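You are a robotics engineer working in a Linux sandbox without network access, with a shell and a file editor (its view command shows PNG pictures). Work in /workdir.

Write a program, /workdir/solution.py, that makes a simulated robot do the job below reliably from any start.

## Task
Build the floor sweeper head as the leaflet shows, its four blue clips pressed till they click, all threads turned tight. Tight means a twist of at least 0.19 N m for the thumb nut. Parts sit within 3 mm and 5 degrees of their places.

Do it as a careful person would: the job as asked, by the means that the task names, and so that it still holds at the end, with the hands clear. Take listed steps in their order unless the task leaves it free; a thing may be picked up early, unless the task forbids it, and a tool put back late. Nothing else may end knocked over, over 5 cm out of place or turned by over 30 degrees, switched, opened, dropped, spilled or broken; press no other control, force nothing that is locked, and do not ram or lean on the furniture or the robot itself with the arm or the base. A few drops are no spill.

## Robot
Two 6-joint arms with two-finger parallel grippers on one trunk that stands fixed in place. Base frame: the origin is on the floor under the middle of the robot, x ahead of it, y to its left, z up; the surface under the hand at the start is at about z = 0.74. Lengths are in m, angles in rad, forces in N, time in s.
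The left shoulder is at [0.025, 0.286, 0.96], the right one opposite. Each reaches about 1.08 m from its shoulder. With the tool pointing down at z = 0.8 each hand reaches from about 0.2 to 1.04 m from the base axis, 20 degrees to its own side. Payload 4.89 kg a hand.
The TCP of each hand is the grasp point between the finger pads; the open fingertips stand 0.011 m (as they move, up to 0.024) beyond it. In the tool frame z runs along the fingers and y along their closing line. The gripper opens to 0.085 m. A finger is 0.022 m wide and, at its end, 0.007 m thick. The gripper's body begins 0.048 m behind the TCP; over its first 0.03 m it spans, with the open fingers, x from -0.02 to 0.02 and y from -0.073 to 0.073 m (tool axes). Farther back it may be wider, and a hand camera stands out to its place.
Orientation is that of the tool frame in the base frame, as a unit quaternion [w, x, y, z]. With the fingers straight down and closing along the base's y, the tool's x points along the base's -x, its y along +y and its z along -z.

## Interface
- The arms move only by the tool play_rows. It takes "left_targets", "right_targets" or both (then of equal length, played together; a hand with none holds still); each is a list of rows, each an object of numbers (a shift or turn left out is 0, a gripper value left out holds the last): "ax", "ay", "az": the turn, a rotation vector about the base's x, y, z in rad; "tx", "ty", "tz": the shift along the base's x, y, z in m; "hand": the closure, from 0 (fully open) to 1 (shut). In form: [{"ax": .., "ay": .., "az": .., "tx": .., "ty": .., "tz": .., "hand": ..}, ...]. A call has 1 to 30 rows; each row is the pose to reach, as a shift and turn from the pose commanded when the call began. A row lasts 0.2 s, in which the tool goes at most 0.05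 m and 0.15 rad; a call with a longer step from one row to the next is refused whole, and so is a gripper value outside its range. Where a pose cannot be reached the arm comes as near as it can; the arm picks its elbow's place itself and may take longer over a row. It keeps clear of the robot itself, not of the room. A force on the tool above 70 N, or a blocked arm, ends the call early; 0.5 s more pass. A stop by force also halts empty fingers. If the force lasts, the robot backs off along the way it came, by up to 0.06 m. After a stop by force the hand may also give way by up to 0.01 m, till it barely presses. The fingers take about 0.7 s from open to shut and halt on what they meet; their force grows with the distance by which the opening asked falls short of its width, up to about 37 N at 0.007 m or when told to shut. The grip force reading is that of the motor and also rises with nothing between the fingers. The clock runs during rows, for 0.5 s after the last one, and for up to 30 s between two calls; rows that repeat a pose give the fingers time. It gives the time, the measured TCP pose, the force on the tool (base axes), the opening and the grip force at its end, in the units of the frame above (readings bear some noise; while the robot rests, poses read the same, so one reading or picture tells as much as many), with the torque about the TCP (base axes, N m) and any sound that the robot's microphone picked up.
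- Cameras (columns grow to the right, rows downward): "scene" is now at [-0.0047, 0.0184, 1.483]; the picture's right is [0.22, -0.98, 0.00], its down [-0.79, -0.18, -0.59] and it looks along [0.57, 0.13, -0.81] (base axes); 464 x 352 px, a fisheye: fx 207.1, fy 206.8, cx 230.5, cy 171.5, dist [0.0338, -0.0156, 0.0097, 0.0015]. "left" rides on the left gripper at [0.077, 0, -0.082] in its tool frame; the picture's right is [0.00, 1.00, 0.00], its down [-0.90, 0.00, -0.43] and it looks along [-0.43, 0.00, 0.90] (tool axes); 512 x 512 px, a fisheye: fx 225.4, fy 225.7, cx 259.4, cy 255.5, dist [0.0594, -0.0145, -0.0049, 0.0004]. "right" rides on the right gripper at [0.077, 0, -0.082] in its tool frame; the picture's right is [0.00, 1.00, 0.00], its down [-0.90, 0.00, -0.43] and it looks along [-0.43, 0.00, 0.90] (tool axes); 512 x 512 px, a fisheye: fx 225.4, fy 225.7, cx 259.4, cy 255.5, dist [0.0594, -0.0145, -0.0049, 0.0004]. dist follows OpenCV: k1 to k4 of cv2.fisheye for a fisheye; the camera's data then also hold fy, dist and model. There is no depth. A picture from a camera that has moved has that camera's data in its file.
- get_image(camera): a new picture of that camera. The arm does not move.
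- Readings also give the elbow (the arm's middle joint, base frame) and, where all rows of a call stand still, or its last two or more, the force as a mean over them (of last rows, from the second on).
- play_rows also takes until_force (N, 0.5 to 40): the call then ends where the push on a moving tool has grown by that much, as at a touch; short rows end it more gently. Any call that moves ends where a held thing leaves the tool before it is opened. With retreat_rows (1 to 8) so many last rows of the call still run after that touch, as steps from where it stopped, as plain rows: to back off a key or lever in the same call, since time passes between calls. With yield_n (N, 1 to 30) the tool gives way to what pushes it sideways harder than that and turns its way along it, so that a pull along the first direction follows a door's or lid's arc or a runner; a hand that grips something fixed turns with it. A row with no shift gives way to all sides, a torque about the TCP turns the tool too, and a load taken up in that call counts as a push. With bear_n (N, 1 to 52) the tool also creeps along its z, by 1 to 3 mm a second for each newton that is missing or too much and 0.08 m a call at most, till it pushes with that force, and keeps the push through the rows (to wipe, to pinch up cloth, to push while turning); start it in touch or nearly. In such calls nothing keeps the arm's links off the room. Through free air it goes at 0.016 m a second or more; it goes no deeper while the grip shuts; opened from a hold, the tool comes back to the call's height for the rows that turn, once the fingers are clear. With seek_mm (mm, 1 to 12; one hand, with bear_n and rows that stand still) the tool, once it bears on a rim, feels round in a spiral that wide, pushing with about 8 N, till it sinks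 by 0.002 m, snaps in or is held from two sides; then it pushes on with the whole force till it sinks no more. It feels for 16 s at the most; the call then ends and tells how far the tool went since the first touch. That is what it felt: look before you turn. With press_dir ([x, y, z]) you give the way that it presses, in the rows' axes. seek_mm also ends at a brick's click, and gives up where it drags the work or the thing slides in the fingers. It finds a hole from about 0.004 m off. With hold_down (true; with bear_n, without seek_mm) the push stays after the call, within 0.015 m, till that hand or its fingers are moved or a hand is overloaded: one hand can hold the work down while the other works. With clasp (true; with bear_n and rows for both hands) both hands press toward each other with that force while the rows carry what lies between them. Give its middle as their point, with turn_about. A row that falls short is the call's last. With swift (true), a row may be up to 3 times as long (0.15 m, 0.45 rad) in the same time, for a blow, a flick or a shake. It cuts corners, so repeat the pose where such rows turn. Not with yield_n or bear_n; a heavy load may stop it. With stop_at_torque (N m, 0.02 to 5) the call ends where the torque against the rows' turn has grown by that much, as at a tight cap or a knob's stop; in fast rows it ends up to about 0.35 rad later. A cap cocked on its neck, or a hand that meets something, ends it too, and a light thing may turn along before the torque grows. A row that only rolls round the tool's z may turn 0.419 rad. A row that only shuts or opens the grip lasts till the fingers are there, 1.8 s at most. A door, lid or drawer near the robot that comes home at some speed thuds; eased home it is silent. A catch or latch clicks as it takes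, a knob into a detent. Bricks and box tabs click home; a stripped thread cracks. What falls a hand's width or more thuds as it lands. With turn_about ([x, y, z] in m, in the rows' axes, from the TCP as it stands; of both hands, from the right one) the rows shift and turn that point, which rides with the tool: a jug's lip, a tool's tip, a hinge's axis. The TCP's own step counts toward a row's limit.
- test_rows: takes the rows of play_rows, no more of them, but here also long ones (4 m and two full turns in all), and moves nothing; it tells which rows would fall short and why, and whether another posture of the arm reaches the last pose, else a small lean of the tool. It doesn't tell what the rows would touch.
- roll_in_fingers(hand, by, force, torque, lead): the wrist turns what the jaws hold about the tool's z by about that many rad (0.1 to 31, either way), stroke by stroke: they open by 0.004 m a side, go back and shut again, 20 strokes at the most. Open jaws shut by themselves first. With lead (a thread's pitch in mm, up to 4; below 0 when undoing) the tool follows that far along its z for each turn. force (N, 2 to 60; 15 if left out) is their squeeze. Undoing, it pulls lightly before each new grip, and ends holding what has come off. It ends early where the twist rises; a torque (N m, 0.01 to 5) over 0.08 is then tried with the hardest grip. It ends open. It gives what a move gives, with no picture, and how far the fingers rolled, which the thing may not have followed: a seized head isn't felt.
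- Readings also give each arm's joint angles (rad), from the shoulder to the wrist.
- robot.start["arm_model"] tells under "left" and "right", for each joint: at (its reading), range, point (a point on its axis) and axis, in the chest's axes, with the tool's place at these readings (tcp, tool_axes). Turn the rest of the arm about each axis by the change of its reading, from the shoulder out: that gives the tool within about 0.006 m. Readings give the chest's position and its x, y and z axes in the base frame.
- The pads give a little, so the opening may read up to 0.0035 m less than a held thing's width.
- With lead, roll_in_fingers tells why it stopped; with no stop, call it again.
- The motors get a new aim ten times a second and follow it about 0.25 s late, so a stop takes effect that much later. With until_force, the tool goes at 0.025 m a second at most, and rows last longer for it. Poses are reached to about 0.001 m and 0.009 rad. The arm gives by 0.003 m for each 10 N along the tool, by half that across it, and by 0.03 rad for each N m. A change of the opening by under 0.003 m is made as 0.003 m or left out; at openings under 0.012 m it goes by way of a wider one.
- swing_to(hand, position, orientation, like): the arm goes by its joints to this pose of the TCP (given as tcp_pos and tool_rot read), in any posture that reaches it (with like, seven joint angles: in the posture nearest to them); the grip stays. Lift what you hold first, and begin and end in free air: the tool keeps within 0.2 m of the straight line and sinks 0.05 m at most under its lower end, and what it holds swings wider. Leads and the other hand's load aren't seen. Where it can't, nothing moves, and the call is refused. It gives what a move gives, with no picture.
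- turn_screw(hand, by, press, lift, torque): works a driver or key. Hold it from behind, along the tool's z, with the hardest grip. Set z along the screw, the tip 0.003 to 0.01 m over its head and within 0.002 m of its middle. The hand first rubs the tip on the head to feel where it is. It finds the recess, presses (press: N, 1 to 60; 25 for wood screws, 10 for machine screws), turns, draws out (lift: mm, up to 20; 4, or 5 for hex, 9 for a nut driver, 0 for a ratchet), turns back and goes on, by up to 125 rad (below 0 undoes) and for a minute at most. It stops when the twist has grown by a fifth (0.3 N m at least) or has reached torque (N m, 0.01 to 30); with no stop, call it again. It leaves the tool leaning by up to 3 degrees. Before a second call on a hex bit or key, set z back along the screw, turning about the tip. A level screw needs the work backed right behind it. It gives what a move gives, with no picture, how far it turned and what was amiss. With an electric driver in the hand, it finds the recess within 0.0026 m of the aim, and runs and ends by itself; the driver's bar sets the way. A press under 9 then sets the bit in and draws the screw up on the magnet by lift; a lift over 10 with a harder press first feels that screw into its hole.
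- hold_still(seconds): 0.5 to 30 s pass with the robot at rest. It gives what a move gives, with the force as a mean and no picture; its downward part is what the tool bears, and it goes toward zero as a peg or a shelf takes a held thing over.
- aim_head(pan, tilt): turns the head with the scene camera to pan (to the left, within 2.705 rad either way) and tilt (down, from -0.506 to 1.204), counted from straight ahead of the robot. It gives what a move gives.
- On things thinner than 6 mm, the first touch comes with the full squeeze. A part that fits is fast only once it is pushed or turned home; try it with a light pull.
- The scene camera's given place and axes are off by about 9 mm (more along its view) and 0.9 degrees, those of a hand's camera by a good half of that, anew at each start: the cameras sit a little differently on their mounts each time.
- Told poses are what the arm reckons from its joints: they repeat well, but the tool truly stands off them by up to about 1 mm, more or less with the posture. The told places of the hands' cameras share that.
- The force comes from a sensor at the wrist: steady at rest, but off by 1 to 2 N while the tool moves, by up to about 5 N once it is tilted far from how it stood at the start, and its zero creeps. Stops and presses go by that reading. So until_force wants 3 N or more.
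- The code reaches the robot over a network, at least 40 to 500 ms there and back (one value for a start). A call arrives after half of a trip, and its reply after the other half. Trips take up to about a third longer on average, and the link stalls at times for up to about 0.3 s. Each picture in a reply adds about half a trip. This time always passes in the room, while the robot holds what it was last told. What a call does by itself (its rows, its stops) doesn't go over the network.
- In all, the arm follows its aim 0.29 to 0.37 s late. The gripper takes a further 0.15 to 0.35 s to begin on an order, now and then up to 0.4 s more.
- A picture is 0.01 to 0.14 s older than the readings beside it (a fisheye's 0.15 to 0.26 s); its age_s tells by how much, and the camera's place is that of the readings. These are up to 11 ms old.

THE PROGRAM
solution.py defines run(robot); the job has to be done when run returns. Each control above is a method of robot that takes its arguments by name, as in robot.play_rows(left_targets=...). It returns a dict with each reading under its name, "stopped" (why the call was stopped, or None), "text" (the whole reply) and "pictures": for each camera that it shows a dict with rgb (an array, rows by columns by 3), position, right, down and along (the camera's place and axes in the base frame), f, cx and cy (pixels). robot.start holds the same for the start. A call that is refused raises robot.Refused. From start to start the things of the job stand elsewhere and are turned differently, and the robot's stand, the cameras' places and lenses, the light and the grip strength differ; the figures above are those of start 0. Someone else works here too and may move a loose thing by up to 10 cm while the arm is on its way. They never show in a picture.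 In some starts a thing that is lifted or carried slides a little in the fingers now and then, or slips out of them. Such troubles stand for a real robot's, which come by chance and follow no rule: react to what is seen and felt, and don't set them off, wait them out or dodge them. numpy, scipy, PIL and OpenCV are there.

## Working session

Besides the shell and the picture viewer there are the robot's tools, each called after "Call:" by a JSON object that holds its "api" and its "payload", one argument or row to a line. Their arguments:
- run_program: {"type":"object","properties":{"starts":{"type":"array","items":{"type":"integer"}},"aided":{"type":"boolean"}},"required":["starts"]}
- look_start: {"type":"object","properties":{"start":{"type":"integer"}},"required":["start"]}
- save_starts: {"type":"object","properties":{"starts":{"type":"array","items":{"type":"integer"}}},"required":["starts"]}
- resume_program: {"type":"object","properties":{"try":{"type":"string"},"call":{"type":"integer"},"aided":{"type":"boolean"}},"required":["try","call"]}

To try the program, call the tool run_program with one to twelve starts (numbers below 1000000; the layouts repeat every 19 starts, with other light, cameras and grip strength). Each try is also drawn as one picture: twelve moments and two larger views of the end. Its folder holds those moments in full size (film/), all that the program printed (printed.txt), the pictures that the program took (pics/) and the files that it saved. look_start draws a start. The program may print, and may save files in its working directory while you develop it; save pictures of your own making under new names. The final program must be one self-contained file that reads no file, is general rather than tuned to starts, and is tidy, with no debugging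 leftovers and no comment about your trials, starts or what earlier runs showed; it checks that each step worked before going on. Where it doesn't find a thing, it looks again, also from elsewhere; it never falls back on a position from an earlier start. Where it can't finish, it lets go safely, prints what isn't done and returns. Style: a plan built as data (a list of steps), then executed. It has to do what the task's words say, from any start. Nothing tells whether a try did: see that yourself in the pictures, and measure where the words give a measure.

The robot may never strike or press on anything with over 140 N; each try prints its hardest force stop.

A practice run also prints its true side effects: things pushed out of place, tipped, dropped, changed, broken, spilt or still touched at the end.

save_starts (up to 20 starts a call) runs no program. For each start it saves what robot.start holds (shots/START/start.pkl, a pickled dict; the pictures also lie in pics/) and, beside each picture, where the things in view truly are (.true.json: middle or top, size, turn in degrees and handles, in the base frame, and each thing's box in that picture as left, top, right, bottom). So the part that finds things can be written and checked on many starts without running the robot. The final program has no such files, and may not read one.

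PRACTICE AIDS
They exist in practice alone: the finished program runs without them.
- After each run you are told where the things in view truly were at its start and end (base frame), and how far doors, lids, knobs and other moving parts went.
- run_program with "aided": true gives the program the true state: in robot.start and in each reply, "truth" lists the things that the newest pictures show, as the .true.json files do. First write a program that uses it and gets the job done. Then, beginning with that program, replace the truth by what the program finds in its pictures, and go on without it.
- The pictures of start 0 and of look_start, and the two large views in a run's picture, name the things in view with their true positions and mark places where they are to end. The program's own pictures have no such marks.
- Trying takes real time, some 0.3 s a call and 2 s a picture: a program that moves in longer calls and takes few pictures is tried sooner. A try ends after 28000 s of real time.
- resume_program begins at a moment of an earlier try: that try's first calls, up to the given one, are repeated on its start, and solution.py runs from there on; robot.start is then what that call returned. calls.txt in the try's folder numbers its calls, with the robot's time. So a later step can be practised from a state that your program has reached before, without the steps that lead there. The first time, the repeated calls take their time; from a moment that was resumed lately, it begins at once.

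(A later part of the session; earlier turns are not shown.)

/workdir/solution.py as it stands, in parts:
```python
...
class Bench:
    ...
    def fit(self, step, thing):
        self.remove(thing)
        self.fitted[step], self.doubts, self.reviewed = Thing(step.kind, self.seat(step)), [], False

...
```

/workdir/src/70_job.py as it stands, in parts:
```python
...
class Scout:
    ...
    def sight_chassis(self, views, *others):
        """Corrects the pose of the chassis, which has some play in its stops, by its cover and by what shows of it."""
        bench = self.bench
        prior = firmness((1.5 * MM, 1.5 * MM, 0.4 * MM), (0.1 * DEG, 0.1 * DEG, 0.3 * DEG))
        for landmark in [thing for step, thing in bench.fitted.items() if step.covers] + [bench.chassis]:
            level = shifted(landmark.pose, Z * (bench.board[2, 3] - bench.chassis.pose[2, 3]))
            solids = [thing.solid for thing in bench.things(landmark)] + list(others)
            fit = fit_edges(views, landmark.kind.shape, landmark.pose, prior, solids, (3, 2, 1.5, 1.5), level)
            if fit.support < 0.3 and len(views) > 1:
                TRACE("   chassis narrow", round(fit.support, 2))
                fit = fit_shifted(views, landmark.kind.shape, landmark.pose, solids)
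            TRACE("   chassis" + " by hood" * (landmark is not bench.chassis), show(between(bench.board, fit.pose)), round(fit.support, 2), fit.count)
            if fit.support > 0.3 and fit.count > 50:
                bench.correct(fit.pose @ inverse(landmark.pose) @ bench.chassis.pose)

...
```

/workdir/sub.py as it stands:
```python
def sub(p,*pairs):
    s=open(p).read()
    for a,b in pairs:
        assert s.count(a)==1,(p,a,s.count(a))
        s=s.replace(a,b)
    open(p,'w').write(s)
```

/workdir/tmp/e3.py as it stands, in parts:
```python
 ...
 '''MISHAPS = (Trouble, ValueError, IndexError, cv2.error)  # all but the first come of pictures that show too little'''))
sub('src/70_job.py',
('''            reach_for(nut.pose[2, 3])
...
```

```bash
cd /workdir && cat src/60_plan.py src/65_steps.py src/90_run.py
```

```text
# ---------------------------------------------------------------- what stands on the bench, and how to grip it

class Bench:
    """The board, the chassis, the parts fitted to it (by step) and the loose ones, as far as they are known."""

    def __init__(self, board):
        self.board, self.chassis, self.leaflet = board, Thing(BASE, board), (LEAFLET_ROOM, board)
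        self.fitted, self.loose = {}, []
        self.inspected = None  # the arm and the thing that it has just looked at
        self.doubts = []  # tool poses at which a grip has failed
        self.reviewed = False  # whether the fitted parts have been looked over since the last one went on
        self.dropped = set()  # the kinds of part of which one has slipped from the fingers since then

    def things(self, *without):
        return [thing for thing in (self.chassis, *self.fitted.values(), *self.loose) if thing not in without]

    def solids(self, *without):
        fixtures = [(shape, self.board) for shape in (TABLE, BOARD, HOLDERS)] + [self.leaflet]
        return fixtures + [thing.solid for thing in self.things(*without)]

    def missing(self, kind):
        return kind.number - sum(thing.kind is kind for thing in self.things())

    def strays(self):
        """The loose things that lie on the chassis or reach over it."""
        return [thing for thing in self.loose if clearance([thing.solid], [(HOOD, self.chassis.pose)]) < -2 * MM
                or np.abs(place(inverse(self.chassis.pose), thing.middle)[:2]).max() < 0.1]

    def exposed(self):
        """The steps whose parts lie loose in their seats, with nothing fitted over them."""
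        return [step for step, thing in self.fitted.items() if not step.finish and not step.covers
                and not covered(thing, [other.solid for other in self.fitted.values() if other is not thing])]

    def remove(self, thing):
        self.loose = [other for other in self.loose if other is not thing]
        self.fitted = {step: other for step, other in self.fitted.items() if other is not thing}

    def seat(self, step, yaw=0.0, height=0.0):
        return self.chassis.pose @ pose(np.array(step.seat) * MM + Z * height, Z * yaw)

    def fit(self, step, thing):
        self.remove(thing)
        self.fitted[step], self.doubts, self.reviewed = Thing(step.kind, self.seat(step)), [], False

    def correct(self, chassis):
        """Takes the chassis, with all that is fitted to it, to stand level at this pose."""
        self.chassis.pose = pose(chassis[:3, 3], heading(chassis) * Z)
        for step, thing in self.fitted.items():
            thing.pose = self.seat(step)

    @property
    def free_height(self):
        """The height above which nothing stands but the leaflet, even if a dropped part lies on top of the rest."""
        unseen = max((kind.shape.radius for kind in self.dropped if self.missing(kind)), default=0.0)
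        return highest([thing.solid for thing in self.things()]) + 13 * MM + 0.6 * unseen


def covered(thing, solids):
    """Whether one of the solids keeps the thing from rising."""
    lifted = [(thing.kind.shape, shifted(thing.pose, Z * rise * MM)) for rise in (4, 6, 15, 30)]
    return not thing.kind.hollow and clearance(lifted, solids) < -2 * MM


@dataclass(eq=False)
class Grasp:
    """The tool's pose in the frame of a kind of part, the width between the fingers, what speaks against it, and
    how far the part may sway as they shut."""
    kind: Kind
    tool: np.ndarray
    width: float
    cost: float
    sway: float = 0.0

    @property
    def opening(self):
        return max(self.width + 4 * MM, 12 * MM)

    def droop(self):
        """How far under the TCP the part may hang, if it is pinched or held off its middle and so can swing."""
        shape, tip = self.kind.shape, place(self.tool, tip_reach(self.width) * Z)
        swings = self.sway or norm((tip - shape.middle)[:2]) > 14 * MM
        return norm(shape.corners - tip).max() + tip_reach(self.width) if swings else 0.0

    def own_room(self):
        return self.room(np.eye(4), [(self.kind.shape, np.eye(4))])

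    @property
    def bites(self):
        """Whether the part reaches well up on both pads."""
        pad = level_grid((-8, 9), (4, 21), 0, 1).reshape(-1, 3)[:, [0, 2, 1]] * (MM, 0, -MM) + tip_reach(self.width) * Z
        sides = (place(self.tool, pad + side * (self.width / 2 - MM) * Y) for side in (1, -1))
        return all(self.kind.shape.distance(points).min() < 0 for points in sides)

    def rests(self):
        """The rests in which the part can be taken up or set down by this grasp, the most upright first."""
        both = {tuple(sign * angle for angle in rest) for rest in self.kind.rests for sign in (1, -1)}
        tools = {rest: resting(self.kind, rest) @ self.tool for rest in sorted(sorted(both), key=norm)}
        return [rest for rest, T in tools.items()
                if slant(T) < 52 * DEG and abs(T[2, 1]) < 0.05 and self.floor_room(rest) > MM and self.own_room > MM]

    def floor_room(self, rest):
        return lowest([(gripper(self.opening), resting(self.kind, rest) @ self.tool)])

    def room(self, T, solids):
        """The clearance of the slightly opened gripper when it takes this grasp of a part at T."""
        return clearance([(gripper(self.opening), T @ self.tool)], solids, 5 * MM)


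@functools.lru_cache(maxsize=None)
def grasps(kind):
    """Every way of gripping the kind at its sites, from all round the closing line and at a few depths."""
    found = []
    for rank, (line, point, width) in enumerate(kind.sites):
        line, point, width = np.array(line, float), np.array(point) * MM, width * MM
        first = -Z if abs(line @ Z) < 0.5 else X
        for angle, side, back in itertools.product(np.arange(0, 360, 10) * DEG, (1, -1), (0, 2, 4, 6)):
            along = Rotation.from_rotvec(line * angle).apply(first)
            axes = np.column_stack([np.cross(side * line, along), side * line, along])
            tool = pose(point - along * (tip_reach(width) + (back - 2.5) * MM), axes)
            found.append(Grasp(kind, tool, width, 0.1 * rank + back))
    return [grasp for grasp in found if grasp.bites]


def pinches(thing):
    """Grasps of whatever of the thing stands out as it lies, be there faces for the pads or not."""
    shape, up, found = thing.kind.shape, thing.pose[2, :3], []
    cloud = np.random.default_rng(0).uniform(shape.low, shape.high, (20000, 3))
    cloud = np.vstack([cloud[shape.distance(cloud) < 0], shape.points])
    for axis, side, lean in itertools.product(np.eye(3)[np.abs(up) < 0.9], (1, -1), (0, -25, 25)):
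        line = side * unit(np.cross(axis, up))
        along = Rotation.from_rotvec(line * lean * DEG).apply(-up)
        axes = np.column_stack([np.cross(line, along), line, along])
        x, y, z = (cloud @ axes).T
        for off, depth in itertools.product(np.arange(-84, 85, 7) * MM, np.array([4, 6, 9, 13, 20]) * MM):
            near = np.abs(x - x.mean() - off) < 12.5 * MM
            if x.min() - 5 * MM < x.mean() + off < x.max() + 5 * MM:
                tip = z[near].min() + depth
                caught, firm = y[near & (z < tip + MM)], y[near & (z < tip - 3 * MM)]
                width, middle = np.ptp(caught), (caught.min() + caught.max()) / 2
                cost = (width - np.ptp(firm)) / (2 * MM) + abs(off) / (30 * MM) + 12 * MM / depth + abs(lean) / 25
                if width < 60 * MM:
                    tool = pose(axes @ (x.mean() + off, middle, tip - tip_reach(width)), axes)
                    found.append(Grasp(thing.kind, tool, width, cost, sway=25 * MM))
    return found


def slant(T):
    """The angle between the tool's fingers and straight down."""
    return np.pi - tilt(T)


def fitting_grasps(kind, steepest=1 * DEG):
    """The grasps from above that can put the kind on its seat."""
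    return [grasp for grasp in grasps(kind) if slant(grasp.tool) < steepest and grasp.own_room > MM]


def crowding(gap):
    """What it costs to have so little clearance."""
    return np.interp(gap / MM, (0.0, 0.5, 1.5, 3.0, 5.0), (np.inf, 6.0, 1.5, 0.5, 0.0))


def strain(arm, *poses):
    """What it costs the arm to take these poses, and others a hand's breadth above them."""
    joints = [arm.linkage.joints(shifted(T, Z * rise)) for T in poses for rise in (0, 0.1)]
    if any(j is None for j in joints) or min(arm.side * T[1, 3] for T in poses) < -0.25:
        return np.inf
    return max(0.3 * abs(j[5]) + 2 * max(0.0, 0.7 - j[2]) + max(0.0, abs(j[4] - np.pi / 2) - 0.6) for j in joints)


# ---------------------------------------------------------------- choosing the next move

DETOUR = 6.0


@dataclass
class Move:
    """An arm takes a thing by a grasp. It may hand it to the other arm, which takes a second grasp of it at a
    meeting pose. Then the thing goes on its seat, turned by yaw, or else to a place on the board."""
    cost: float
    arm: Arm
    thing: Thing
    grasp: Grasp
    yaw: float = 0.0
    place: np.ndarray = None
    second: Grasp = None
    meeting: np.ndarray = None


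def cheapest(moves):
    return min((move for move in moves if move and np.isfinite(move.cost)), key=lambda move: move.cost, default=None)


def takings(bench, arms, thing, choices, solids):
    """The moves by which an arm can take the thing where it lies with one of these grasps, the cheapest first."""
    moves, burden, alike = [], 3 * DETOUR * covered(thing, solids[5:]), np.repeat((4 * MM, 15 * DEG), 3)
    for grasp in choices:
        T = thing.pose @ grasp.tool
        if slant(T) > 56 * DEG or abs(T[2, 1]) > 0.65 or grasp.own_room < MM:
            continue
        leftward = T[1, 3] - bench.board[1, 3]
        extras = [strain(arm, T) - 1.5 * arm.side * leftward - 2 * (bench.inspected == (arm, thing)) for arm in arms]
        if np.isfinite(min(extras)):
            doubt = sum(np.all(np.abs(between(T, failed)) < alike) for failed in bench.doubts)
            cost = grasp.cost + crowding(grasp.room(thing.pose, solids)) + 4 * doubt + 8 * T[2, 1] ** 2
            moves += [Move(cost + burden + extra, arm, thing, grasp) for arm, extra in zip(arms, extras)]
    return sorted((move for move in moves if np.isfinite(move.cost)), key=lambda move: move.cost)


def seating(bench, arm, grasp, step, solids):
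    """The cost and the yaw of the best way round in which the arm can seat a part that it holds by this grasp."""
    options = [(np.inf, 0.0)]
    for yaw in np.arange(step.ways) * 2 * np.pi / step.ways:
        target = bench.seat(step, yaw, (step.drop + step.proud) * MM)
        cost = strain(arm, target @ grasp.tool) + 6 * slant(grasp.tool)
        if np.isfinite(cost):
            options.append((cost + crowding(grasp.room(target, solids)), yaw))
    return min(options)


def direct_move(bench, arms, thing, step, solids):
    """The best way of taking the thing straight to the step's seat, if it is of the kind for it."""
    best = None
    for steepest in (1 * DEG, 31 * DEG) if thing.kind is step.kind else ():
        for move in takings(bench, arms, thing, fitting_grasps(thing.kind, steepest), solids):
            if best is None or move.cost < best.cost:
                more, yaw = seating(bench, move.arm, move.grasp, step, solids)
                best = cheapest([best, replace(move, cost=move.cost + more, yaw=yaw)])
        if best:
            break
    return best


def meeting(giver, first, second):
    """The cost and the part's pose at which the two hands best hold it by these grasps, each from its own side."""
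    across, centre = unit(first.tool[:3, 2] - second.tool[:3, 2]), (first.tool[:3, 3] + second.tool[:3, 3]) / 2
    options = [(np.inf, None)]
    for yaw in np.array([0, -20, 20, -40, 40]) * DEG:
        line = -giver.side * np.array([-np.sin(yaw), np.cos(yaw), 0])
        lined_up = Rotation.align_vectors([line], [across])[0]
        for spin, x in itertools.product(np.arange(0, 360, 15) * DEG, (0.48, 0.6)):
            turn = (Rotation.from_rotvec(line * spin) * lined_up).as_matrix()
            T = pose(np.array([x, 0.0, 1.02]) - turn @ centre, turn)
            giving, taking = T @ first.tool, T @ second.tool
            steepest = max(slant(giving), slant(taking))
            if steepest < 95 * DEG:
                cost = strain(giver, giving, backed(giving, 0.1)) + steepest
                if np.isfinite(cost):
                    options.append((cost + strain(giver.partner, taking, backed(taking, 0.1)), T))
    return min(options, key=lambda option: option[0])


def handover_move(bench, arms, thing, step, solids):
    """The best way of getting a long thing that lies on its side or head to its seat, by way of the other hand."""
    if thing.kind is not step.kind or thing.kind.shape.radius < 50 * MM or tilt(thing.pose) < 45 * DEG:
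        return None
    seats = {(arm, grasp): seating(bench, arm.partner, grasp, step, solids)
             for arm in arms for grasp in fitting_grasps(thing.kind) if grasp.cost < 2}
    pairs = []
    for move in takings(bench, arms, thing, grasps(thing.kind), solids):
        lean = 3 * slant(thing.pose @ move.grasp.tool)
        pairs += [replace(move, cost=DETOUR + move.cost + lean + second.cost + cost, second=second, yaw=yaw)
                  for (arm, second), (cost, yaw) in seats.items() if arm is move.arm and np.isfinite(cost)]
    found = []
    for move in sorted(pairs, key=lambda move: move.cost)[:400]:
        apart = clearance(*([(gripper(grasp.opening + 8 * MM), grasp.tool)] for grasp in (move.grasp, move.second)))
        if apart > 10 * MM and len(found) < 8:
            cost, T = meeting(move.arm, move.grasp, move.second)
            found += [replace(move, cost=move.cost + cost / 2, meeting=T)] * bool(np.isfinite(cost))
    return cheapest(found)


@functools.lru_cache(maxsize=None)
def righting_grasps(kind, rest):
    """The grasps by which a part can be taken from this rest and set down more nearly upright."""
    return [grasp for grasp in grasps(kind) if rest in grasp.rests and norm(rest) > norm(grasp.rests[0])]


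def free_place(bench, arm, grasp, rest, solids):
    """A pose on the board, with room all round, at which the arm can set a part down in this rest and right it."""
    shape, onward = grasp.kind.shape, righting_grasps(grasp.kind, rest)
    spots = level_grid((-0.08, 0.19), (-0.39, 0.4), 0.0, 0.03).reshape(-1, 3)
    points = place(bench.board, spots + 3 * MM * Z)
    free = np.min([solid.distance(place(inverse(T), points)) for solid, T in solids[2:]], 0)
    merit = np.minimum(free, shape.radius + 0.05) - 0.06 * norm(spots - (-0.03, 0.15 * arm.side, 0))
    for spot in spots[np.argsort(-merit)[:30]]:
        turned = [pose(spot, Z * yaw) @ resting(grasp.kind, rest) for yaw in np.arange(0, 360, 30) * DEG]
        on_board = [bench.board @ T for T in turned
                    if BOARD.distance(place(T, shape.corners) * (1, 1, 0) - 5 * MM * Z).max() < -4 * MM]
        options = [(strain(arm, T @ grasp.tool) + strain(arm, T @ then.tool), T, then)
                   for T in on_board for then in onward[::len(onward) // 8 + 1] or [grasp]]
        for cost, T, then in sorted(options, key=lambda option: option[0])[:12]:
            if np.isfinite(cost) and clearance([(shape, T)], solids[2:]) > 12 * MM:
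                if all(one.room(T, solids[2:]) > 4 * MM and one.room(T, solids[:2]) > MM for one in (grasp, then)):
                    return T
    return None


def side_move(bench, arms, thing, solids):
    """The best way of setting the thing down at a free place, as nearly upright as one grasp can get it."""
    options = []
    for move in takings(bench, arms, thing, [grasp for grasp in grasps(thing.kind) if grasp.rests], solids):
        rest = move.grasp.rests[0]
        lean = max(slant(T @ move.grasp.tool) for T in (thing.pose, resting(thing.kind, rest)))
        floor = crowding(move.grasp.floor_room(rest) - 0.5 * MM)
        options.append((norm(rest), DETOUR + move.cost + floor + lean, move, rest))
    for _, same in itertools.groupby(sorted(options, key=lambda option: option[:2]), lambda option: option[0]):
        for _, cost, move, rest in list(same)[:6]:
            spot = free_place(bench, move.arm, move.grasp, rest, solids)
            if spot is not None:
                return replace(move, cost=cost, place=spot)
    return None


def snatch_move(bench, arms, thing, solids):
    """The best way of pinching a thing that offers no proper grasp, and setting it down at a free place."""
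    rest = tuple(Rotation.from_matrix(thing.pose[:3, :3]).as_rotvec())
    for move in takings(bench, arms, thing, pinches(thing), solids)[:6]:
        spot = free_place(bench, move.arm, move.grasp, rest, solids)
        if spot is not None:
            return replace(move, cost=5 * DETOUR + move.cost, place=spot)
    return None


def own_move(bench, arms, thing, step, solids):
    """The best move of the thing itself: to its seat, by one hand or two, or else to a better place and rest."""
    move = direct_move(bench, arms, thing, step, solids) or handover_move(bench, arms, thing, step, solids)
    if move is None or move.cost > DETOUR + 2 and move.second is None:
        aside = side_move(bench, arms, thing, solids)
        onward = aside and direct_move(bench, arms, Thing(thing.kind, aside.place), step, solids)
        move = cheapest([move, aside and replace(aside, cost=aside.cost + (onward.cost if onward else DETOUR))])
    return move


def clearing_move(bench, arms, thing, step):
    """The best way of taking a neighbour away that hampers the thing."""
    movable = bench.loose + [bench.fitted[done] for done in bench.exposed()]
    gaps = {other: clearance([thing.solid], [other.solid], 0.05) for other in movable if other is not thing}
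    moves = []
    for other in sorted((other for other in gaps if gaps[other] < 0.045), key=gaps.get)[:3]:
        onward = own_move(bench, arms, thing, step, bench.solids(thing, other))
        aside = (onward or gaps[other] < 10 * MM) and side_move(bench, arms, other, bench.solids(other))
        if aside:
            more = (onward.cost if onward else 6 * DETOUR + gaps[other] / MM) + DETOUR * (other not in bench.loose)
            moves.append(replace(aside, cost=aside.cost + more))
    return cheapest(moves)


def next_move(bench, arms, step):
    """The best move toward doing the step; what lies on the chassis comes first."""
    strays = bench.strays()
    things = [thing for thing in strays or bench.loose if thing.kind is step.kind]
    ways = [(0.0, lambda thing: direct_move(bench, arms, thing, step, bench.solids(thing))),
            (DETOUR + 2, lambda thing: own_move(bench, arms, thing, step, bench.solids(thing))),
            (DETOUR + 2, lambda thing: clearing_move(bench, arms, thing, step)),
            (5 * DETOUR, lambda thing: snatch_move(bench, arms, thing, bench.solids(thing)))]
    move = None
    for good_enough, way in ways:
        if move is None or move.cost > good_enough:
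            move = cheapest([move, *map(way, things or strays)])
    return move


# ---------------------------------------------------------------- the plan

@dataclass(eq=False)
class Step:
    """One part to be fitted. All in mm: seat is its place in the chassis's frame; entry is how far above the seat it
    first meets what takes it, drop how far above the seat it is let go, and proud how far above the seat it comes
    to rest before its finish. It fits in so many ways round, and it may cover what was fitted before."""
    kind: Kind
    seat: tuple
    entry: float
    drop: float = 0.0
    proud: float = 0.0
    finish: str = None
    ways: int = 2
    covers: bool = False

    def __str__(self):
        return f"{self.kind.name} at x {self.seat[0]:g}, y {self.seat[1]:g} mm on the chassis"


CORNERS = [(x, y) for x in (27.25, -27.25) for y in (80, -80)]
PLAN = ([Step(BEARING_BLOCK, (x, y, 4), entry=10) for x, y in CORNERS]
        + [Step(BRUSH_ROLLER, (x, 0, 1.4), entry=14) for x in (27.25, -27.25)]
        + [Step(BEARING_CLIP, (x, y, 23.3), entry=7, proud=1.2, finish="click") for x, y in CORNERS]
        + [Step(ROLLER_COMB, (x, 0, 4), entry=10, drop=6.5) for x in (53.3, -53.3)]
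        + [Step(DUST_BOX, (x, 0, 4), entry=9) for x in (78.85, -78.85)]
        + [Step(SWEEPER_HOOD, (0, 0, 4.3), entry=78, covers=True), Step(POLE_BRACKET, (0, 0, 61.5), entry=21)]
        + [Step(THUMB_NUT, (0, y, 69.7), entry=13, proud=6.3, finish="screw", ways=8) for y in (55, -55)])

CLICK_FORCES = (28, 36)  # N
TIGHT = 0.28  # N m
LEAD = MM / (2 * np.pi)  # how far a nut goes down for each radian
MOST_TROUBLES, MOST_MOVES = 8, 24  # for each step


def run(robot):
    job = Job(robot)
    try:
        job.prepare()
        job.carry_out(PLAN)
    except MISHAPS as trouble:
        print(f"Giving up: {trouble}.")
    finally:
        job.withdraw()
    undone = [step for step in PLAN if not job.bench or step not in job.bench.fitted]
    for step in undone:
        print(f"Not done: {step}.")
    if not undone:
        print("The sweeper head is built.")
```

```bash
cd /workdir && for r in runs/018*; do echo $r; done | head -20; for d in runs/018*/; do echo "== $d"; grep -B2 -A1 "chassis narrow" $d/trace.txt | cut -c1-150 | head -24; done 2>/dev/null | head -150
```

```text
runs/018_start79
runs/018_start80
runs/018_start84
runs/018_start87
runs/018_start89
runs/018_start90
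== runs/018_start79/
[688]    height 0.5 0.1 5.6 -0.1 -0.1 -0.1 [-0.1, 0.0, 0.7]
[694]    chassis by hood -0.3 -0.3 4.3 0.0 -0.0 0.0 0.7 422
[694]    chassis narrow 0.0
[694]    chassis -6.0 -3.1 0.0 -0.0 0.0 -0.2 0.75 17
--
[699] rolled 38.3 the twist at the wrist rose to the torque asked for 580.4 -60.2 847.8 10.1 -179.7 -0.4
[704]    chassis by hood -0.9 -0.4 4.3 0.1 -0.0 -0.1 0.73 421
[704]    chassis narrow 0.0
[704]    chassis -3.8 -0.5 -0.1 0.0 -0.0 -1.9 0.93 2
== runs/018_start80/
[654]    height 0.3 -0.7 6.3 -0.2 -0.0 0.1 [-0.1, 0.3, 0.1]
[660]    chassis by hood -0.1 1.2 4.4 0.0 0.0 -0.1 0.77 445
[660]    chassis narrow 0.0
[660]    chassis 4.9 1.8 0.0 -0.0 -0.0 2.6 0.87 2
--
[665] rolled 38.5 the twist at the wrist rose to the torque asked for 630.1 89.7 846.0 29.0 -177.5 0.9
[670]    chassis by hood -0.0 1.1 4.1 0.0 0.0 -0.1 0.78 446
[670]    chassis narrow 0.0
[670]    chassis 5.0 1.6 -0.2 -0.0 -0.0 2.6 0.84 1
== runs/018_start84/
[522] rolled 37.8 the twist at the wrist rose to the torque asked for 580.8 150.3 848.3 26.2 -177.4 -0.2
[527]    chassis by hood 0.4 1.2 3.8 0.0 0.1 0.2 0.61 438
[527]    chassis narrow 0.19
[527]    chassis 5.4 0.9 -0.8 -0.0 -0.0 0.2 0.55 118
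--
[532]    reply: it has come off its thread and is still held {'fingers rolled': -12.566, 'strokes': 5}
[532] !!! thumb nut at x 0, y 55 mm on the chassis: the nut did not run down tight.
[569]    chassis narrow 0.28
[569]    chassis by hood 0.1 1.4 3.8 0.1 0.2 0.2 0.65 387
--
[644]    height 0.1 -0.2 4.8 0.3 0.5 -0.1 [-0.8, -1.5, 1.0]
[650]    chassis by hood -0.5 1.5 4.2 0.0 0.1 0.2 0.65 437
[650]    chassis narrow 0.0
[650]    chassis 4.5 3.6 -0.1 0.0 0.0 1.7 0.9 13
--
[655] rolled 38.0 the twist at the wrist rose to the torque asked for 580.2 39.3 847.3 15.6 -178.6 0.4
[660]    chassis by hood -0.6 0.6 4.2 0.0 0.0 0.1 0.65 475
[660]    chassis narrow 0.0
[660]    chassis -6.0 1.5 -0.1 0.0 0.0 -0.6 0.81 14
== runs/018_start87/
[732]    height -0.0 -0.1 6.2 0.0 -0.1 -0.1 [-0.6, 0.3, 1.5]
[738]    chassis by hood -0.5 3.7 4.5 -0.0 0.0 -0.0 0.73 443
[738]    chassis narrow 0.0
[738]    chassis 4.5 3.8 0.2 0.0 -0.0 1.9 0.82 6
--
[743] rolled 38.2 the twist at the wrist rose to the torque asked for 578.3 -8.1 847.6 57.6 -170.0 0.7
[748]    chassis by hood -0.4 3.1 4.5 0.0 0.1 0.1 0.76 442
[748]    chassis narrow 0.0
[748]    chassis -5.4 -0.1 0.2 0.0 -0.0 -0.0 0.75 50
== runs/018_start89/
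[500]    height 0.1 0.1 6.0 0.0 -0.1 -0.3 [-0.6, 0.9, -2.1]
[506]    chassis by hood 0.7 1.6 4.2 0.0 0.0 0.1 0.61 430
[506]    chassis narrow 0.28
[506]    chassis -4.2 0.9 -0.0 0.0 0.0 0.2 0.37 30
--
[511] rolled 38.4 the twist at the wrist rose to the torque asked for 580.3 149.8 848.0 86.1 -157.0 0.2
[516]    chassis by hood 0.4 2.0 4.3 0.0 0.0 0.2 0.62 433
[516]    chassis narrow 0.27
[516]    chassis -4.1 2.6 0.0 -0.0 0.0 0.4 0.37 30
--
[530]    height -0.2 -1.0 6.8 -0.2 -0.0 0.2 [-2.4, -1.5, -0.4]
[536]    chassis by hood 0.7 1.7 4.4 -0.0 0.0 0.4 0.66 479
[536]    chassis narrow 0.0
[536]    chassis 5.6 4.0 0.2 0.0 0.0 1.8 0.9 8
--
[541] rolled 37.9 the twist at the wrist rose to the torque asked for 581.0 39.6 848.6 -1.6 -179.7 1.1
[546]    chassis by hood 0.5 1.6 4.3 0.0 0.0 0.3 0.69 441
[546]    chassis narrow 0.0
[546]    chassis -4.7 2.6 0.0 0.0 0.0 -0.6 0.88 16
== runs/018_start90/
[509] rolled 38.1 the twist at the wrist rose to the torque asked for 680.2 150.1 848.2 71.0 -165.2 -0.0
[514]    chassis by hood -0.2 1.0 4.0 0.0 0.0 0.2 0.57 448
[514]    chassis narrow 0.29
[514]    chassis -0.5 1.3 -0.9 0.0 0.0 0.1 0.46 59
--
[527]    height 0.0 -0.1 6.3 -0.1 0.1 0.2 [0.5, -0.8, 0.5]
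[533]    chassis by hood -0.0 1.2 4.2 0.0 0.1 0.3 0.63 491
[533]    chassis narrow 0.0
[533]    chassis -4.6 6.2 -0.1 -0.0 0.0 3.0 0.85 1
--
[538] rolled 37.9 the twist at the wrist rose to the torque asked for 679.8 39.7 850.1 -15.2 178.7 0.9
[543]    chassis by hood -0.6 0.7 4.1 -0.0 0.1 0.3 0.62 448
[543]    chassis narrow 0.0
[543]    chassis 4.3 3.3 -0.2 0.0 0.0 1.7 0.91 3
```

```bash
cd /workdir && grep -h "  chassis -\|  chassis [0-9]" runs/018_start89/trace.txt | awk '{printf "%s:%s/%s ", $1, $(NF-1), $NF} END {print ""}' | fold -w 200; cat build.sh; sed -n 1,175p src/30_view.py
```

```text
[58]:0.56/1523 [60]:0.57/1181 [68]:0.55/3006 [77]:0.58/1556 [79]:0.53/1117 [87]:0.54/2987 [96]:0.6/976 [98]:0.7/459 [106]:0.58/2615 [115]:0.53/1493 [117]:0.53/1064 [127]:0.56/2774 [137]:0.6/799 [139]:
0.57/775 [147]:0.51/2424 [156]:0.64/641 [158]:0.57/701 [166]:0.48/1952 [176]:0.54/1038 [178]:0.54/822 [186]:0.46/2139 [200]:0.54/754 [202]:0.62/390 [210]:0.54/1957 [225]:0.53/1021 [227]:0.53/829 [235]
:0.52/1978 [250]:0.55/742 [252]:0.66/388 [260]:0.55/1896 [274]:0.53/924 [276]:0.56/705 [284]:0.48/1850 [304]:0.56/708 [306]:0.49/628 [316]:0.49/1619 [327]:0.57/588 [329]:0.44/396 [337]:0.48/1165 [356]
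:0.48/1191 [384]:0.4/295 [392]:0.41/874 [396]:0.42/919 [406]:0.0/0 [408]:0.0/0 [416]:0.57/94 [453]:0.0/0 [455]:0.0/0 [463]:0.37/114 [467]:0.38/114 [486]:0.37/114 [496]:0.48/60 [498]:0.4/30 [506]:0.37/
30 [516]:0.37/30 [525]:0.61/45 [527]:0.0/0 [536]:0.9/8 [546]:0.88/16 
#!/bin/bash
# build.sh [final]
cd /workdir
if [ "$1" = final ]; then
  cat $(ls src/[0-9]*.py | grep -v 95_dev) | grep -vE '^\s*(TRACE|TRACE_CALL|KEEP|KEEP_VIEWS|CHECKPOINT)\(|# DEV$' > solution.py
else
  cat src/[0-9]*.py > solution.py
fi
python3 -m py_compile solution.py; wc -l solution.py


# ---------------------------------------------------------------- pictures, and fitting shapes to them

class View:
    """A fisheye picture with the pose of its camera."""

    def __init__(self, picture, mount=np.eye(4), white=1.0):
        axes = np.column_stack([picture["right"], picture["down"], picture["along"]])
        self.told = pose(picture["position"], Rotation.from_matrix(axes).as_matrix())
        self.pose = self.told @ mount
        self.focal = np.array([picture["f"], picture["fy"]])
        self.centre = np.array([picture["cx"], picture["cy"]])
        self.bend = np.r_[1.0, picture["dist"]]
        self.rgb = (picture["rgb"] / white).astype(np.float32)
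        self.blockers = []
        self.picture, self.white = picture, white  # DEV

    @property
    def eye(self):
        return self.pose[:3, 3]

    def project(self, points):
        p = (points - self.eye) @ self.pose[:3, :3]
        off = np.maximum(np.hypot(p[..., 0], p[..., 1]), 1e-12)
        angle = np.arctan2(off, p[..., 2])
        radius = np.minimum(angle, 1.6) * np.polyval(self.bend[::-1], np.minimum(angle, 1.6) ** 2)
        return self.centre + self.focal * p[..., :2] * (radius / off)[..., None]

    def project_with_slopes(self, points):
        """The points' pixels, and how these move with a shift along x, y and z."""
        pixels = self.project(points)
        return pixels, (self.project(points[:, None] + 1e-5 * np.eye(3)) - pixels[:, None]) / 1e-5

    def rays(self, pixels):
        p = (np.asarray(pixels) - self.centre) / self.focal
        table = np.linspace(0, 1.6, 400)
        angle = np.interp(norm(p), table * np.polyval(self.bend[::-1], table ** 2), table)[..., None]
        return np.concatenate([unit(p) * np.sin(angle), np.cos(angle)], -1) @ self.pose[:3, :3].T

    def covers(self, pixels):
        return norm(pixels - self.centre) < 245

    def sample(self, image, pixels):
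        pixels = pixels.astype(np.float32)
        return cv2.remap(image, pixels[..., 0], pixels[..., 1], cv2.INTER_LINEAR, borderMode=cv2.BORDER_REPLICATE)

    def clear(self, points, others=(), margin=0.7 * MM):
        """Which points are in the picture and hidden neither by the fingers nor by the other (shape, pose)s."""
        seen = self.covers(self.project(points))
        for shape, T in itertools.chain(self.blockers, others):
            back = inverse(T)
            seen[seen] = ~shape.hides(place(back, points[seen]), place(back, self.eye), margin)
        return seen

    def coarse_rays(self):
        height, width = self.rgb.shape[:2]
        return self.rays(np.stack(np.meshgrid(np.arange(0.5, width, 2), np.arange(0.5, height, 2)), -1))

    def depth(self, solids, margin=0.0):
        """A picture of the distances to the nearest of these (shape, pose)s."""
        rays = self.coarse_rays.reshape(-1, 3)
        depth = np.full(len(rays), 9.0)
        for shape, T in solids:
            depth = np.minimum(depth, shape.cast(place(inverse(T), self.eye), rays @ T[:3, :3], margin))
        return depth.reshape(self.coarse_rays.shape[:2]).astype(np.float32).repeat(2, 0).repeat(2, 1)

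    def open_area(self):
        """A picture that is 1 where neither the gripper nor the lens's rim blocks the sight."""
        inside = self.covers(np.indices(self.rgb.shape[:2]).transpose(1, 2, 0)[..., ::-1])
        return (inside & (self.depth(self.blockers, 2.5 * MM) > 1)).astype(np.float32)

    def shades(self):
        """For each pixel, the nearest hue of the palette, the brightness relative to the table's, and blue over red."""
        rgb = cv2.GaussianBlur(self.rgb, (0, 0), 0.7) / WHITE_LEVEL
        hue, light = (rgb @ unit(np.array(PALETTE, np.float32)).T).argmax(2), rgb.max(2)
        hue[(light < 0.1) | (light < 0.33) & (hue == PALETTE.index(WOOD))] = PALETTE.index(WHITE)
        red, _, blue = cv2.split(cv2.GaussianBlur(rgb, (0, 0), 0.7) + 0.01)
        return hue, light, blue / red

    def shows(self, kind, shade=1.0):
        """Where the picture has the kind's colour; with shade below 1, also that much darker."""
        (hue, light, tint), (darkest, lightest) = self.shades, kind.brightness
        bright = (light >= shade * darkest) & (light <= lightest)
        return bright & (hue == PALETTE.index(kind.colour)) & (tint < kind.bluest)

    def tally(self, thing, others):
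        """Of the pixels that the thing would cover, how many have its colour, are in sight, and there are in all."""
        own = self.depth([thing.solid], -0.5 * MM)
        seen = (own < np.minimum(1, self.depth(others, MM) + MM)) & (self.open_area > 0)
        return np.array([np.sum(seen & self.shows(thing.kind)), seen.sum(), np.sum(own < 1)])


def visible_edges(view, shape, T, others=()):
    """Indices of the shape's edge samples that show in the view."""
    eye = place(inverse(T), view.eye)
    sight = unit(eye - shape.points)
    a, b = np.sum(shape.face_a * sight, 1), np.sum(shape.face_b * sight, 1)
    shows = np.where(shape.smooth, a * b < 0, True) & (np.abs(np.sum(shape.along * sight, 1)) < 0.97)
    index = np.flatnonzero(shows)
    index = index[~shape.hides(shape.points[index] + 0.15 * MM * shape.outward[index], eye)]
    return index[view.clear(place(T, shape.points[index]), others)]


def edge_normals(view, points, along):
    """Pixels of edge points, the edges' normals there, and how far a shift of a point moves it along that normal."""
    pixels, slopes = view.project_with_slopes(points)
    normals = unit(np.einsum("ki,kij->kj", along, slopes)) @ np.array([[0, 1], [-1, 0]])
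    return pixels, normals, np.einsum("kij,kj->ki", slopes, normals)


def nearest_edges(view, pixels, normals, reach):
    """Along each normal, the offset in pixels and the strength of the likeliest colour edge."""
    step = 0.5
    offsets = np.arange(-np.ceil(2 * reach) - 4, np.ceil(2 * reach) + 5) * step
    lines = pixels[:, None] + offsets[:, None] * normals[:, None]
    sideways = 1.2 * normals[:, None, ::-1] * (1, -1)
    colours = sum(view.sample(view.rgb, lines + k * sideways) for k in (-1, 0, 1)) / 3
    slope = norm(ndimage.gaussian_filter1d(colours, 1.0, axis=1, order=1))[:, 3:-3] / step
    left, middle, right = slope[:, :-2], slope[:, 1:-1], slope[:, 2:]
    offsets = offsets[4:-4]
    merit = np.where((middle >= left) & (middle > right), np.sqrt(middle) * np.exp(-(offsets / reach) ** 2), 0)
    best = (np.arange(len(pixels)), merit.argmax(1))
    curve = np.minimum(left[best] - 2 * middle[best] + right[best], -1e-6)
    fine = np.clip((left[best] - right[best]) / curve / 2, -1, 1) * step
    return offsets[best[1]] + fine, np.where(merit[best] > 0, middle[best], 0)


def firmness(shift, turn):
    """Information matrix of a pose that is known to these shifts and turns along the outer axes."""
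    return np.diag(1 / np.r_[np.broadcast_to(shift, 3), np.broadcast_to(turn, 3)] ** 2)


@dataclass
class Fit:
    pose: np.ndarray
    support: float
    count: int
    information: np.ndarray

    @property
    def evidence(self):
        return self.count * (self.support - 0.2)


def fit_edges(views, shape, T, prior, others=(), reaches=(6, 4, 3, 2, 1.5, 1.5), anchor=None):
    """Moves the pose T till the shape's edges lie on the pictures' edges; prior ties it to the anchor."""
    anchor = T if anchor is None else anchor
    support, count, information = 0.0, 0, prior
    for reach in reaches:
        rows, offsets, strengths = [], [], []
        for view in views:
            index = visible_edges(view, shape, T, others)
            if len(index):
                points = place(T, shape.points[index])
                pixels, normals, slopes = edge_normals(view, points, shape.along[index] @ T[:3, :3].T)
                offset, strength = nearest_edges(view, pixels, normals, reach)
                rows.append(np.hstack([slopes, np.cross(points - T[:3, 3], slopes)]))
                offsets.append(offset)
                strengths.append(strength)
        if not rows:
            break
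        rows, offsets, strengths = np.vstack(rows), np.concatenate(offsets), np.concatenate(strengths)
        trust = strengths ** 2 / (strengths ** 2 + 10.0 ** 2)
        step, drift = np.zeros(6), between(anchor, T)
        for scale in np.array([1.0, 0.5, 0.3, 0.25]) * reach:
            weights = trust / (1 + ((offsets - rows @ step) / scale) ** 2) ** 2
            information = (rows.T * weights) @ rows + prior
            step = np.linalg.solve(information, (rows.T * weights) @ offsets - prior @ drift)
        T = nudged(T, step)
        support, count = np.mean(trust * np.exp(-((offsets - rows @ step) / 0.8) ** 2)), len(rows)
    return Fit(T, support, count, information)
```

```bash
cd /workdir && python3 - <<'E'
from sub import sub
sub('src/70_job.py', ("if fit.support < 0.3 and len(views) > 1:", "if fit.support < 0.3 and fit.count > 300 and len(views) > 1:"))
E
./build.sh final && python3 tmp/lint.py; ./bak.sh fix_narrow; cat src/40_arm.py; sed -n 1,40p solution.py
```

```text
2011 solution.py
undefined []
unused ['_', 'click', '__str__', 'run']
unused attrs set()
click {'step'}
[]


# ---------------------------------------------------------------- moving and sensing

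class Trouble(Exception):
    """A try at a step went wrong; the step can be tried anew."""


MISHAPS = (Trouble, ValueError, IndexError, cv2.error)  # all but the first come of pictures that show too little


def upright_tool(position, yaw=0.0, pitch=0.0):
    """A tool pose with the fingers down, turned by yaw and then pitched away from its camera."""
    return pose(position, Rotation.from_euler("ZY", [yaw, -pitch]).as_matrix() @ DOWN)


def tool_yaw(T):
    return heading(T @ pose(turn=DOWN))


def backed(T, distance):
    """The tool pose T drawn back along its fingers."""
    return T @ pose(-distance * Z)


class Arm:
    """One arm with its gripper and camera. `aim` is the pose last commanded, `pose` the one measured, and `held`
    the thing in the fingers, with its pose in the tool's frame."""

    def __init__(self, robot, readings, name):
        self.robot, self.readings, self.name = robot, readings, name
        self.side = 1 if name == "left" else -1
        self.base = np.array(readings["chest position"]) + robot.start["arm_model"][name]["point"][0]
        self.linkage = Linkage(self.side, self.base)
        self.aim = self.pose
        self.mount, self.white = np.eye(4), np.ones(3)
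        self.partner = self.held = self.grasp = None
        self.sounds = ""

    @property
    def pose(self):
        turn = Rotation.from_quat(np.roll(self.readings[f"{self.name}_tool_rot"], -1))
        return pose(self.readings[f"{self.name}_tcp_pos"], turn.as_matrix())

    @property
    def gap(self):
        return self.readings[f"{self.name}_finger_gap"]

    def spans(self, grasp):
        """Whether the fingers stand as they would in this grasp."""
        return max(0.8 * MM, grasp.width - 4 * MM - 2 * grasp.sway) < self.gap < grasp.width + 1.5 * MM + grasp.sway

    def reaches(self, *poses):
        return all(self.linkage.joints(T) is not None for T in poses)

    def call(self, control, **arguments):
        try:
            reply = getattr(self.robot, control)(**arguments)
        except self.robot.Refused as refusal:
            raise Trouble(f"{control} was refused: {refusal}") from None
        self.readings.update(reply)
        self.sounds += str(reply.get("heard", ""))
        TRACE_CALL(self, reply)
        return reply

    def play(self, poses, gap=None, **options):
        """Runs through the poses, a row each, and tells why it stopped early, if it did."""
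        for first in range(0, len(poses), 20):
            batch = poses[first:first + 20]
            rows = [dict(zip(("tx", "ty", "tz", "ax", "ay", "az"), between(self.aim, T).tolist())) for T in batch]
            if gap is not None:
                rows[0]["hand"] = float(np.clip(1 - gap / FULL_GAP, 0, 1))
            stopped = self.call("play_rows", **{f"{self.name}_targets": rows}, **options)["stopped"]
            self.aim = self.pose if stopped else batch[-1]
            if stopped:
                return stopped
        return None

    def settle(self):
        """Draws the aim toward the measured pose, in free air and at rest, so that the two do not drift apart."""
        miss = between(self.aim, self.pose)
        self.aim = nudged(self.aim, miss if norm(miss[:3]) > 1.2 * MM or norm(miss[3:]) > DEG else miss / 2)
        return miss

    def line(self, T):
        """Poses on the straight way to T."""
        step = between(self.aim, T)
        count = int(max(norm(step[:3]) / 0.045, norm(step[3:]) / 0.14)) + 1
        return [nudged(self.aim, step * (k + 1) / count) for k in range(count)]

    def route(self, start, goal, raised):
        """Poses on the way by the joints from start to goal; `raised` lifts a pose clear of the bench."""
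        ends = [raised(start), raised(goal)]
        first, last = self.linkage.joints(ends[0], slack=np.inf), self.linkage.joints(ends[1], slack=0.15)
        if first is None or last is None:
            return None
        floor = min(T[2, 3] for T in ends)
        way = [self.linkage.tool(first + (last - first) * f) for f in np.linspace(0, 1, 40)]
        way = [start] + [raised(shifted(T, Z * max(0.0, floor - T[2, 3]))) for T in way] + [goal]
        steps = np.array([between(A, B) for A, B in zip(way, way[1:])])
        clock = np.r_[0, np.cumsum(np.maximum(norm(steps[:, :3]) / 0.045, norm(steps[:, 3:]) / 0.135) + 1e-9)]
        spans = [(a, b) for a, b in itertools.pairwise(clock[[0, 1, -2, -1]]) if b - a > 0.02]
        ticks = [t for a, b in spans for t in np.linspace(a, b, int(b - a) + 2)[1:]]
        legs = np.minimum(np.searchsorted(clock, ticks) - 1, len(steps) - 1)
        poses = [nudged(way[i], steps[i] * (t - clock[i]) / (clock[i + 1] - clock[i])) for i, t in zip(legs, ticks)]
        return poses[:-1] + [goal]

    def follow(self, poses, gap=None):
        """Moves through free air and comes to rest."""
        stopped = self.play(poses + poses[-1:], gap)
        miss = self.settle()
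        if stopped or norm(miss[:3]) > 12 * MM or norm(miss[3:]) > 3 * DEG:
            raise Trouble(f"the {self.name} hand fell short of its aim ({stopped or 'out of reach'})")

    def move(self, T, gap=None):
        self.follow(self.line(T), gap)

    def feel(self, T, force=4.0):
        """Goes straight to T, but only till a push of this many newtons; tells whether it met one."""
        start, step = self.aim, between(self.aim, T)
        stopped = self.play(self.line(T), until_force=force)
        if stopped and "as much as was asked" not in stopped:
            raise Trouble(f"the {self.name} hand was {stopped}")
        if stopped:
            done = between(start, self.pose)[:3] @ step[:3] / (step[:3] @ step[:3] + 1e-12)
            self.aim = nudged(start, step * np.clip(done, 0, 1))
        return bool(stopped)

    def press(self, force, rows=4, **options):
        """Pushes straight down on the spot. The command then lies as deep as the arm gives under the push."""
        if not self.play([self.aim] * rows, bear_n=force, press_dir=[0, 0, -1], **options):
            self.aim = shifted(self.pose, -0.5 * MM * force * Z)

    def roll(self, angle, torque):
        """Turns a nut between the fingers; gives how far they turned and why they stopped."""
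        way, rolled, stopped = float(np.sign(angle)), 0.0, None
        for _ in range(8):
            if not stopped and rolled < abs(angle) - 0.2:
                by = way * min(25.0, abs(angle) - rolled)
                reply = self.call("roll_in_fingers", hand=self.name, by=by, lead=way, torque=torque)
                rolled, stopped = rolled + abs(reply.get("fingers rolled", 0.0)), reply["stopped"]
                self.aim = self.pose
        return rolled, stopped or ""

    def grip(self, gap):
        self.play([self.aim], gap)

    def take(self, thing, grasp):
        """Shuts the fingers, which stand round the thing."""
        self.grip(0.0)
        if not self.spans(grasp):
            raise Trouble(f"the fingers did not close on the {thing.kind.name} as they should")
        ideal = inverse(grasp.tool)
        off_centre = between(ideal, inverse(self.pose) @ thing.pose)[:3] * (1, 0, 1)
        self.held, self.grasp = Thing(thing.kind, shifted(ideal, off_centre)), grasp

    def release(self):
        """Opens the fingers a little; gives what they held, where it is."""
        thing, self.held = self.carried, None
        self.grip(max(self.gap + 5 * MM, 12 * MM))
        return thing

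    @property
    def carried(self):
        """The held thing with its pose in the base frame."""
        return self.held and Thing(self.held.kind, self.pose @ self.held.pose)

    def solids(self, T, gap=None):
        """The gripper and what it holds, with the tool at T."""
        held = [(self.held.kind.shape, T @ self.held.pose)] if self.held else []
        return [(gripper(self.gap if gap is None else gap), T)] + held

    def look(self):
        view = View(self.call("get_image", camera=self.name)["pictures"][self.name], self.mount, self.white)
        view.blockers = [(gripper(self.gap + 2 * MM * bool(self.held), whole=False), self.pose)]
        return view
"""Builds the floor sweeper head.

The hands' cameras are calibrated on the chassis, and the parts are found by fitting their shapes to the pictures.
PLAN lists the parts in the leaflet's order. For each step the program chooses a hand and a grasp, rights the part if
need be, lowers it on its seat by feel, clicks or screws it home, and looks whether it sits. After a mishap it empties
the hands, looks for what is missing and takes the step up again.
"""
import collections
import functools
import itertools
from dataclasses import dataclass, field, replace

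import cv2
import numpy as np
from scipy import ndimage
from scipy.optimize import least_squares
from scipy.spatial import ConvexHull, cKDTree
from scipy.spatial.transform import Rotation

MM = 0.001
DEG = np.pi / 180
X, Y, Z = np.eye(3)


# ---------------------------------------------------------------- poses (4 x 4 matrices)

def pose(shift=(0, 0, 0), turn=(0, 0, 0)):
    """A pose from a shift and a rotation vector or matrix."""
    T = np.eye(4)
    T[:3, :3] = turn if np.ndim(turn) == 2 else Rotation.from_rotvec(turn).as_matrix()
    T[:3, 3] = shift
    return T


def about(point, shift=(0, 0, 0), turn=(0, 0, 0)):
    """The motion that turns about a point and shifts it."""
    return pose(point + shift, turn) @ pose(-point)


def inverse(T):
```

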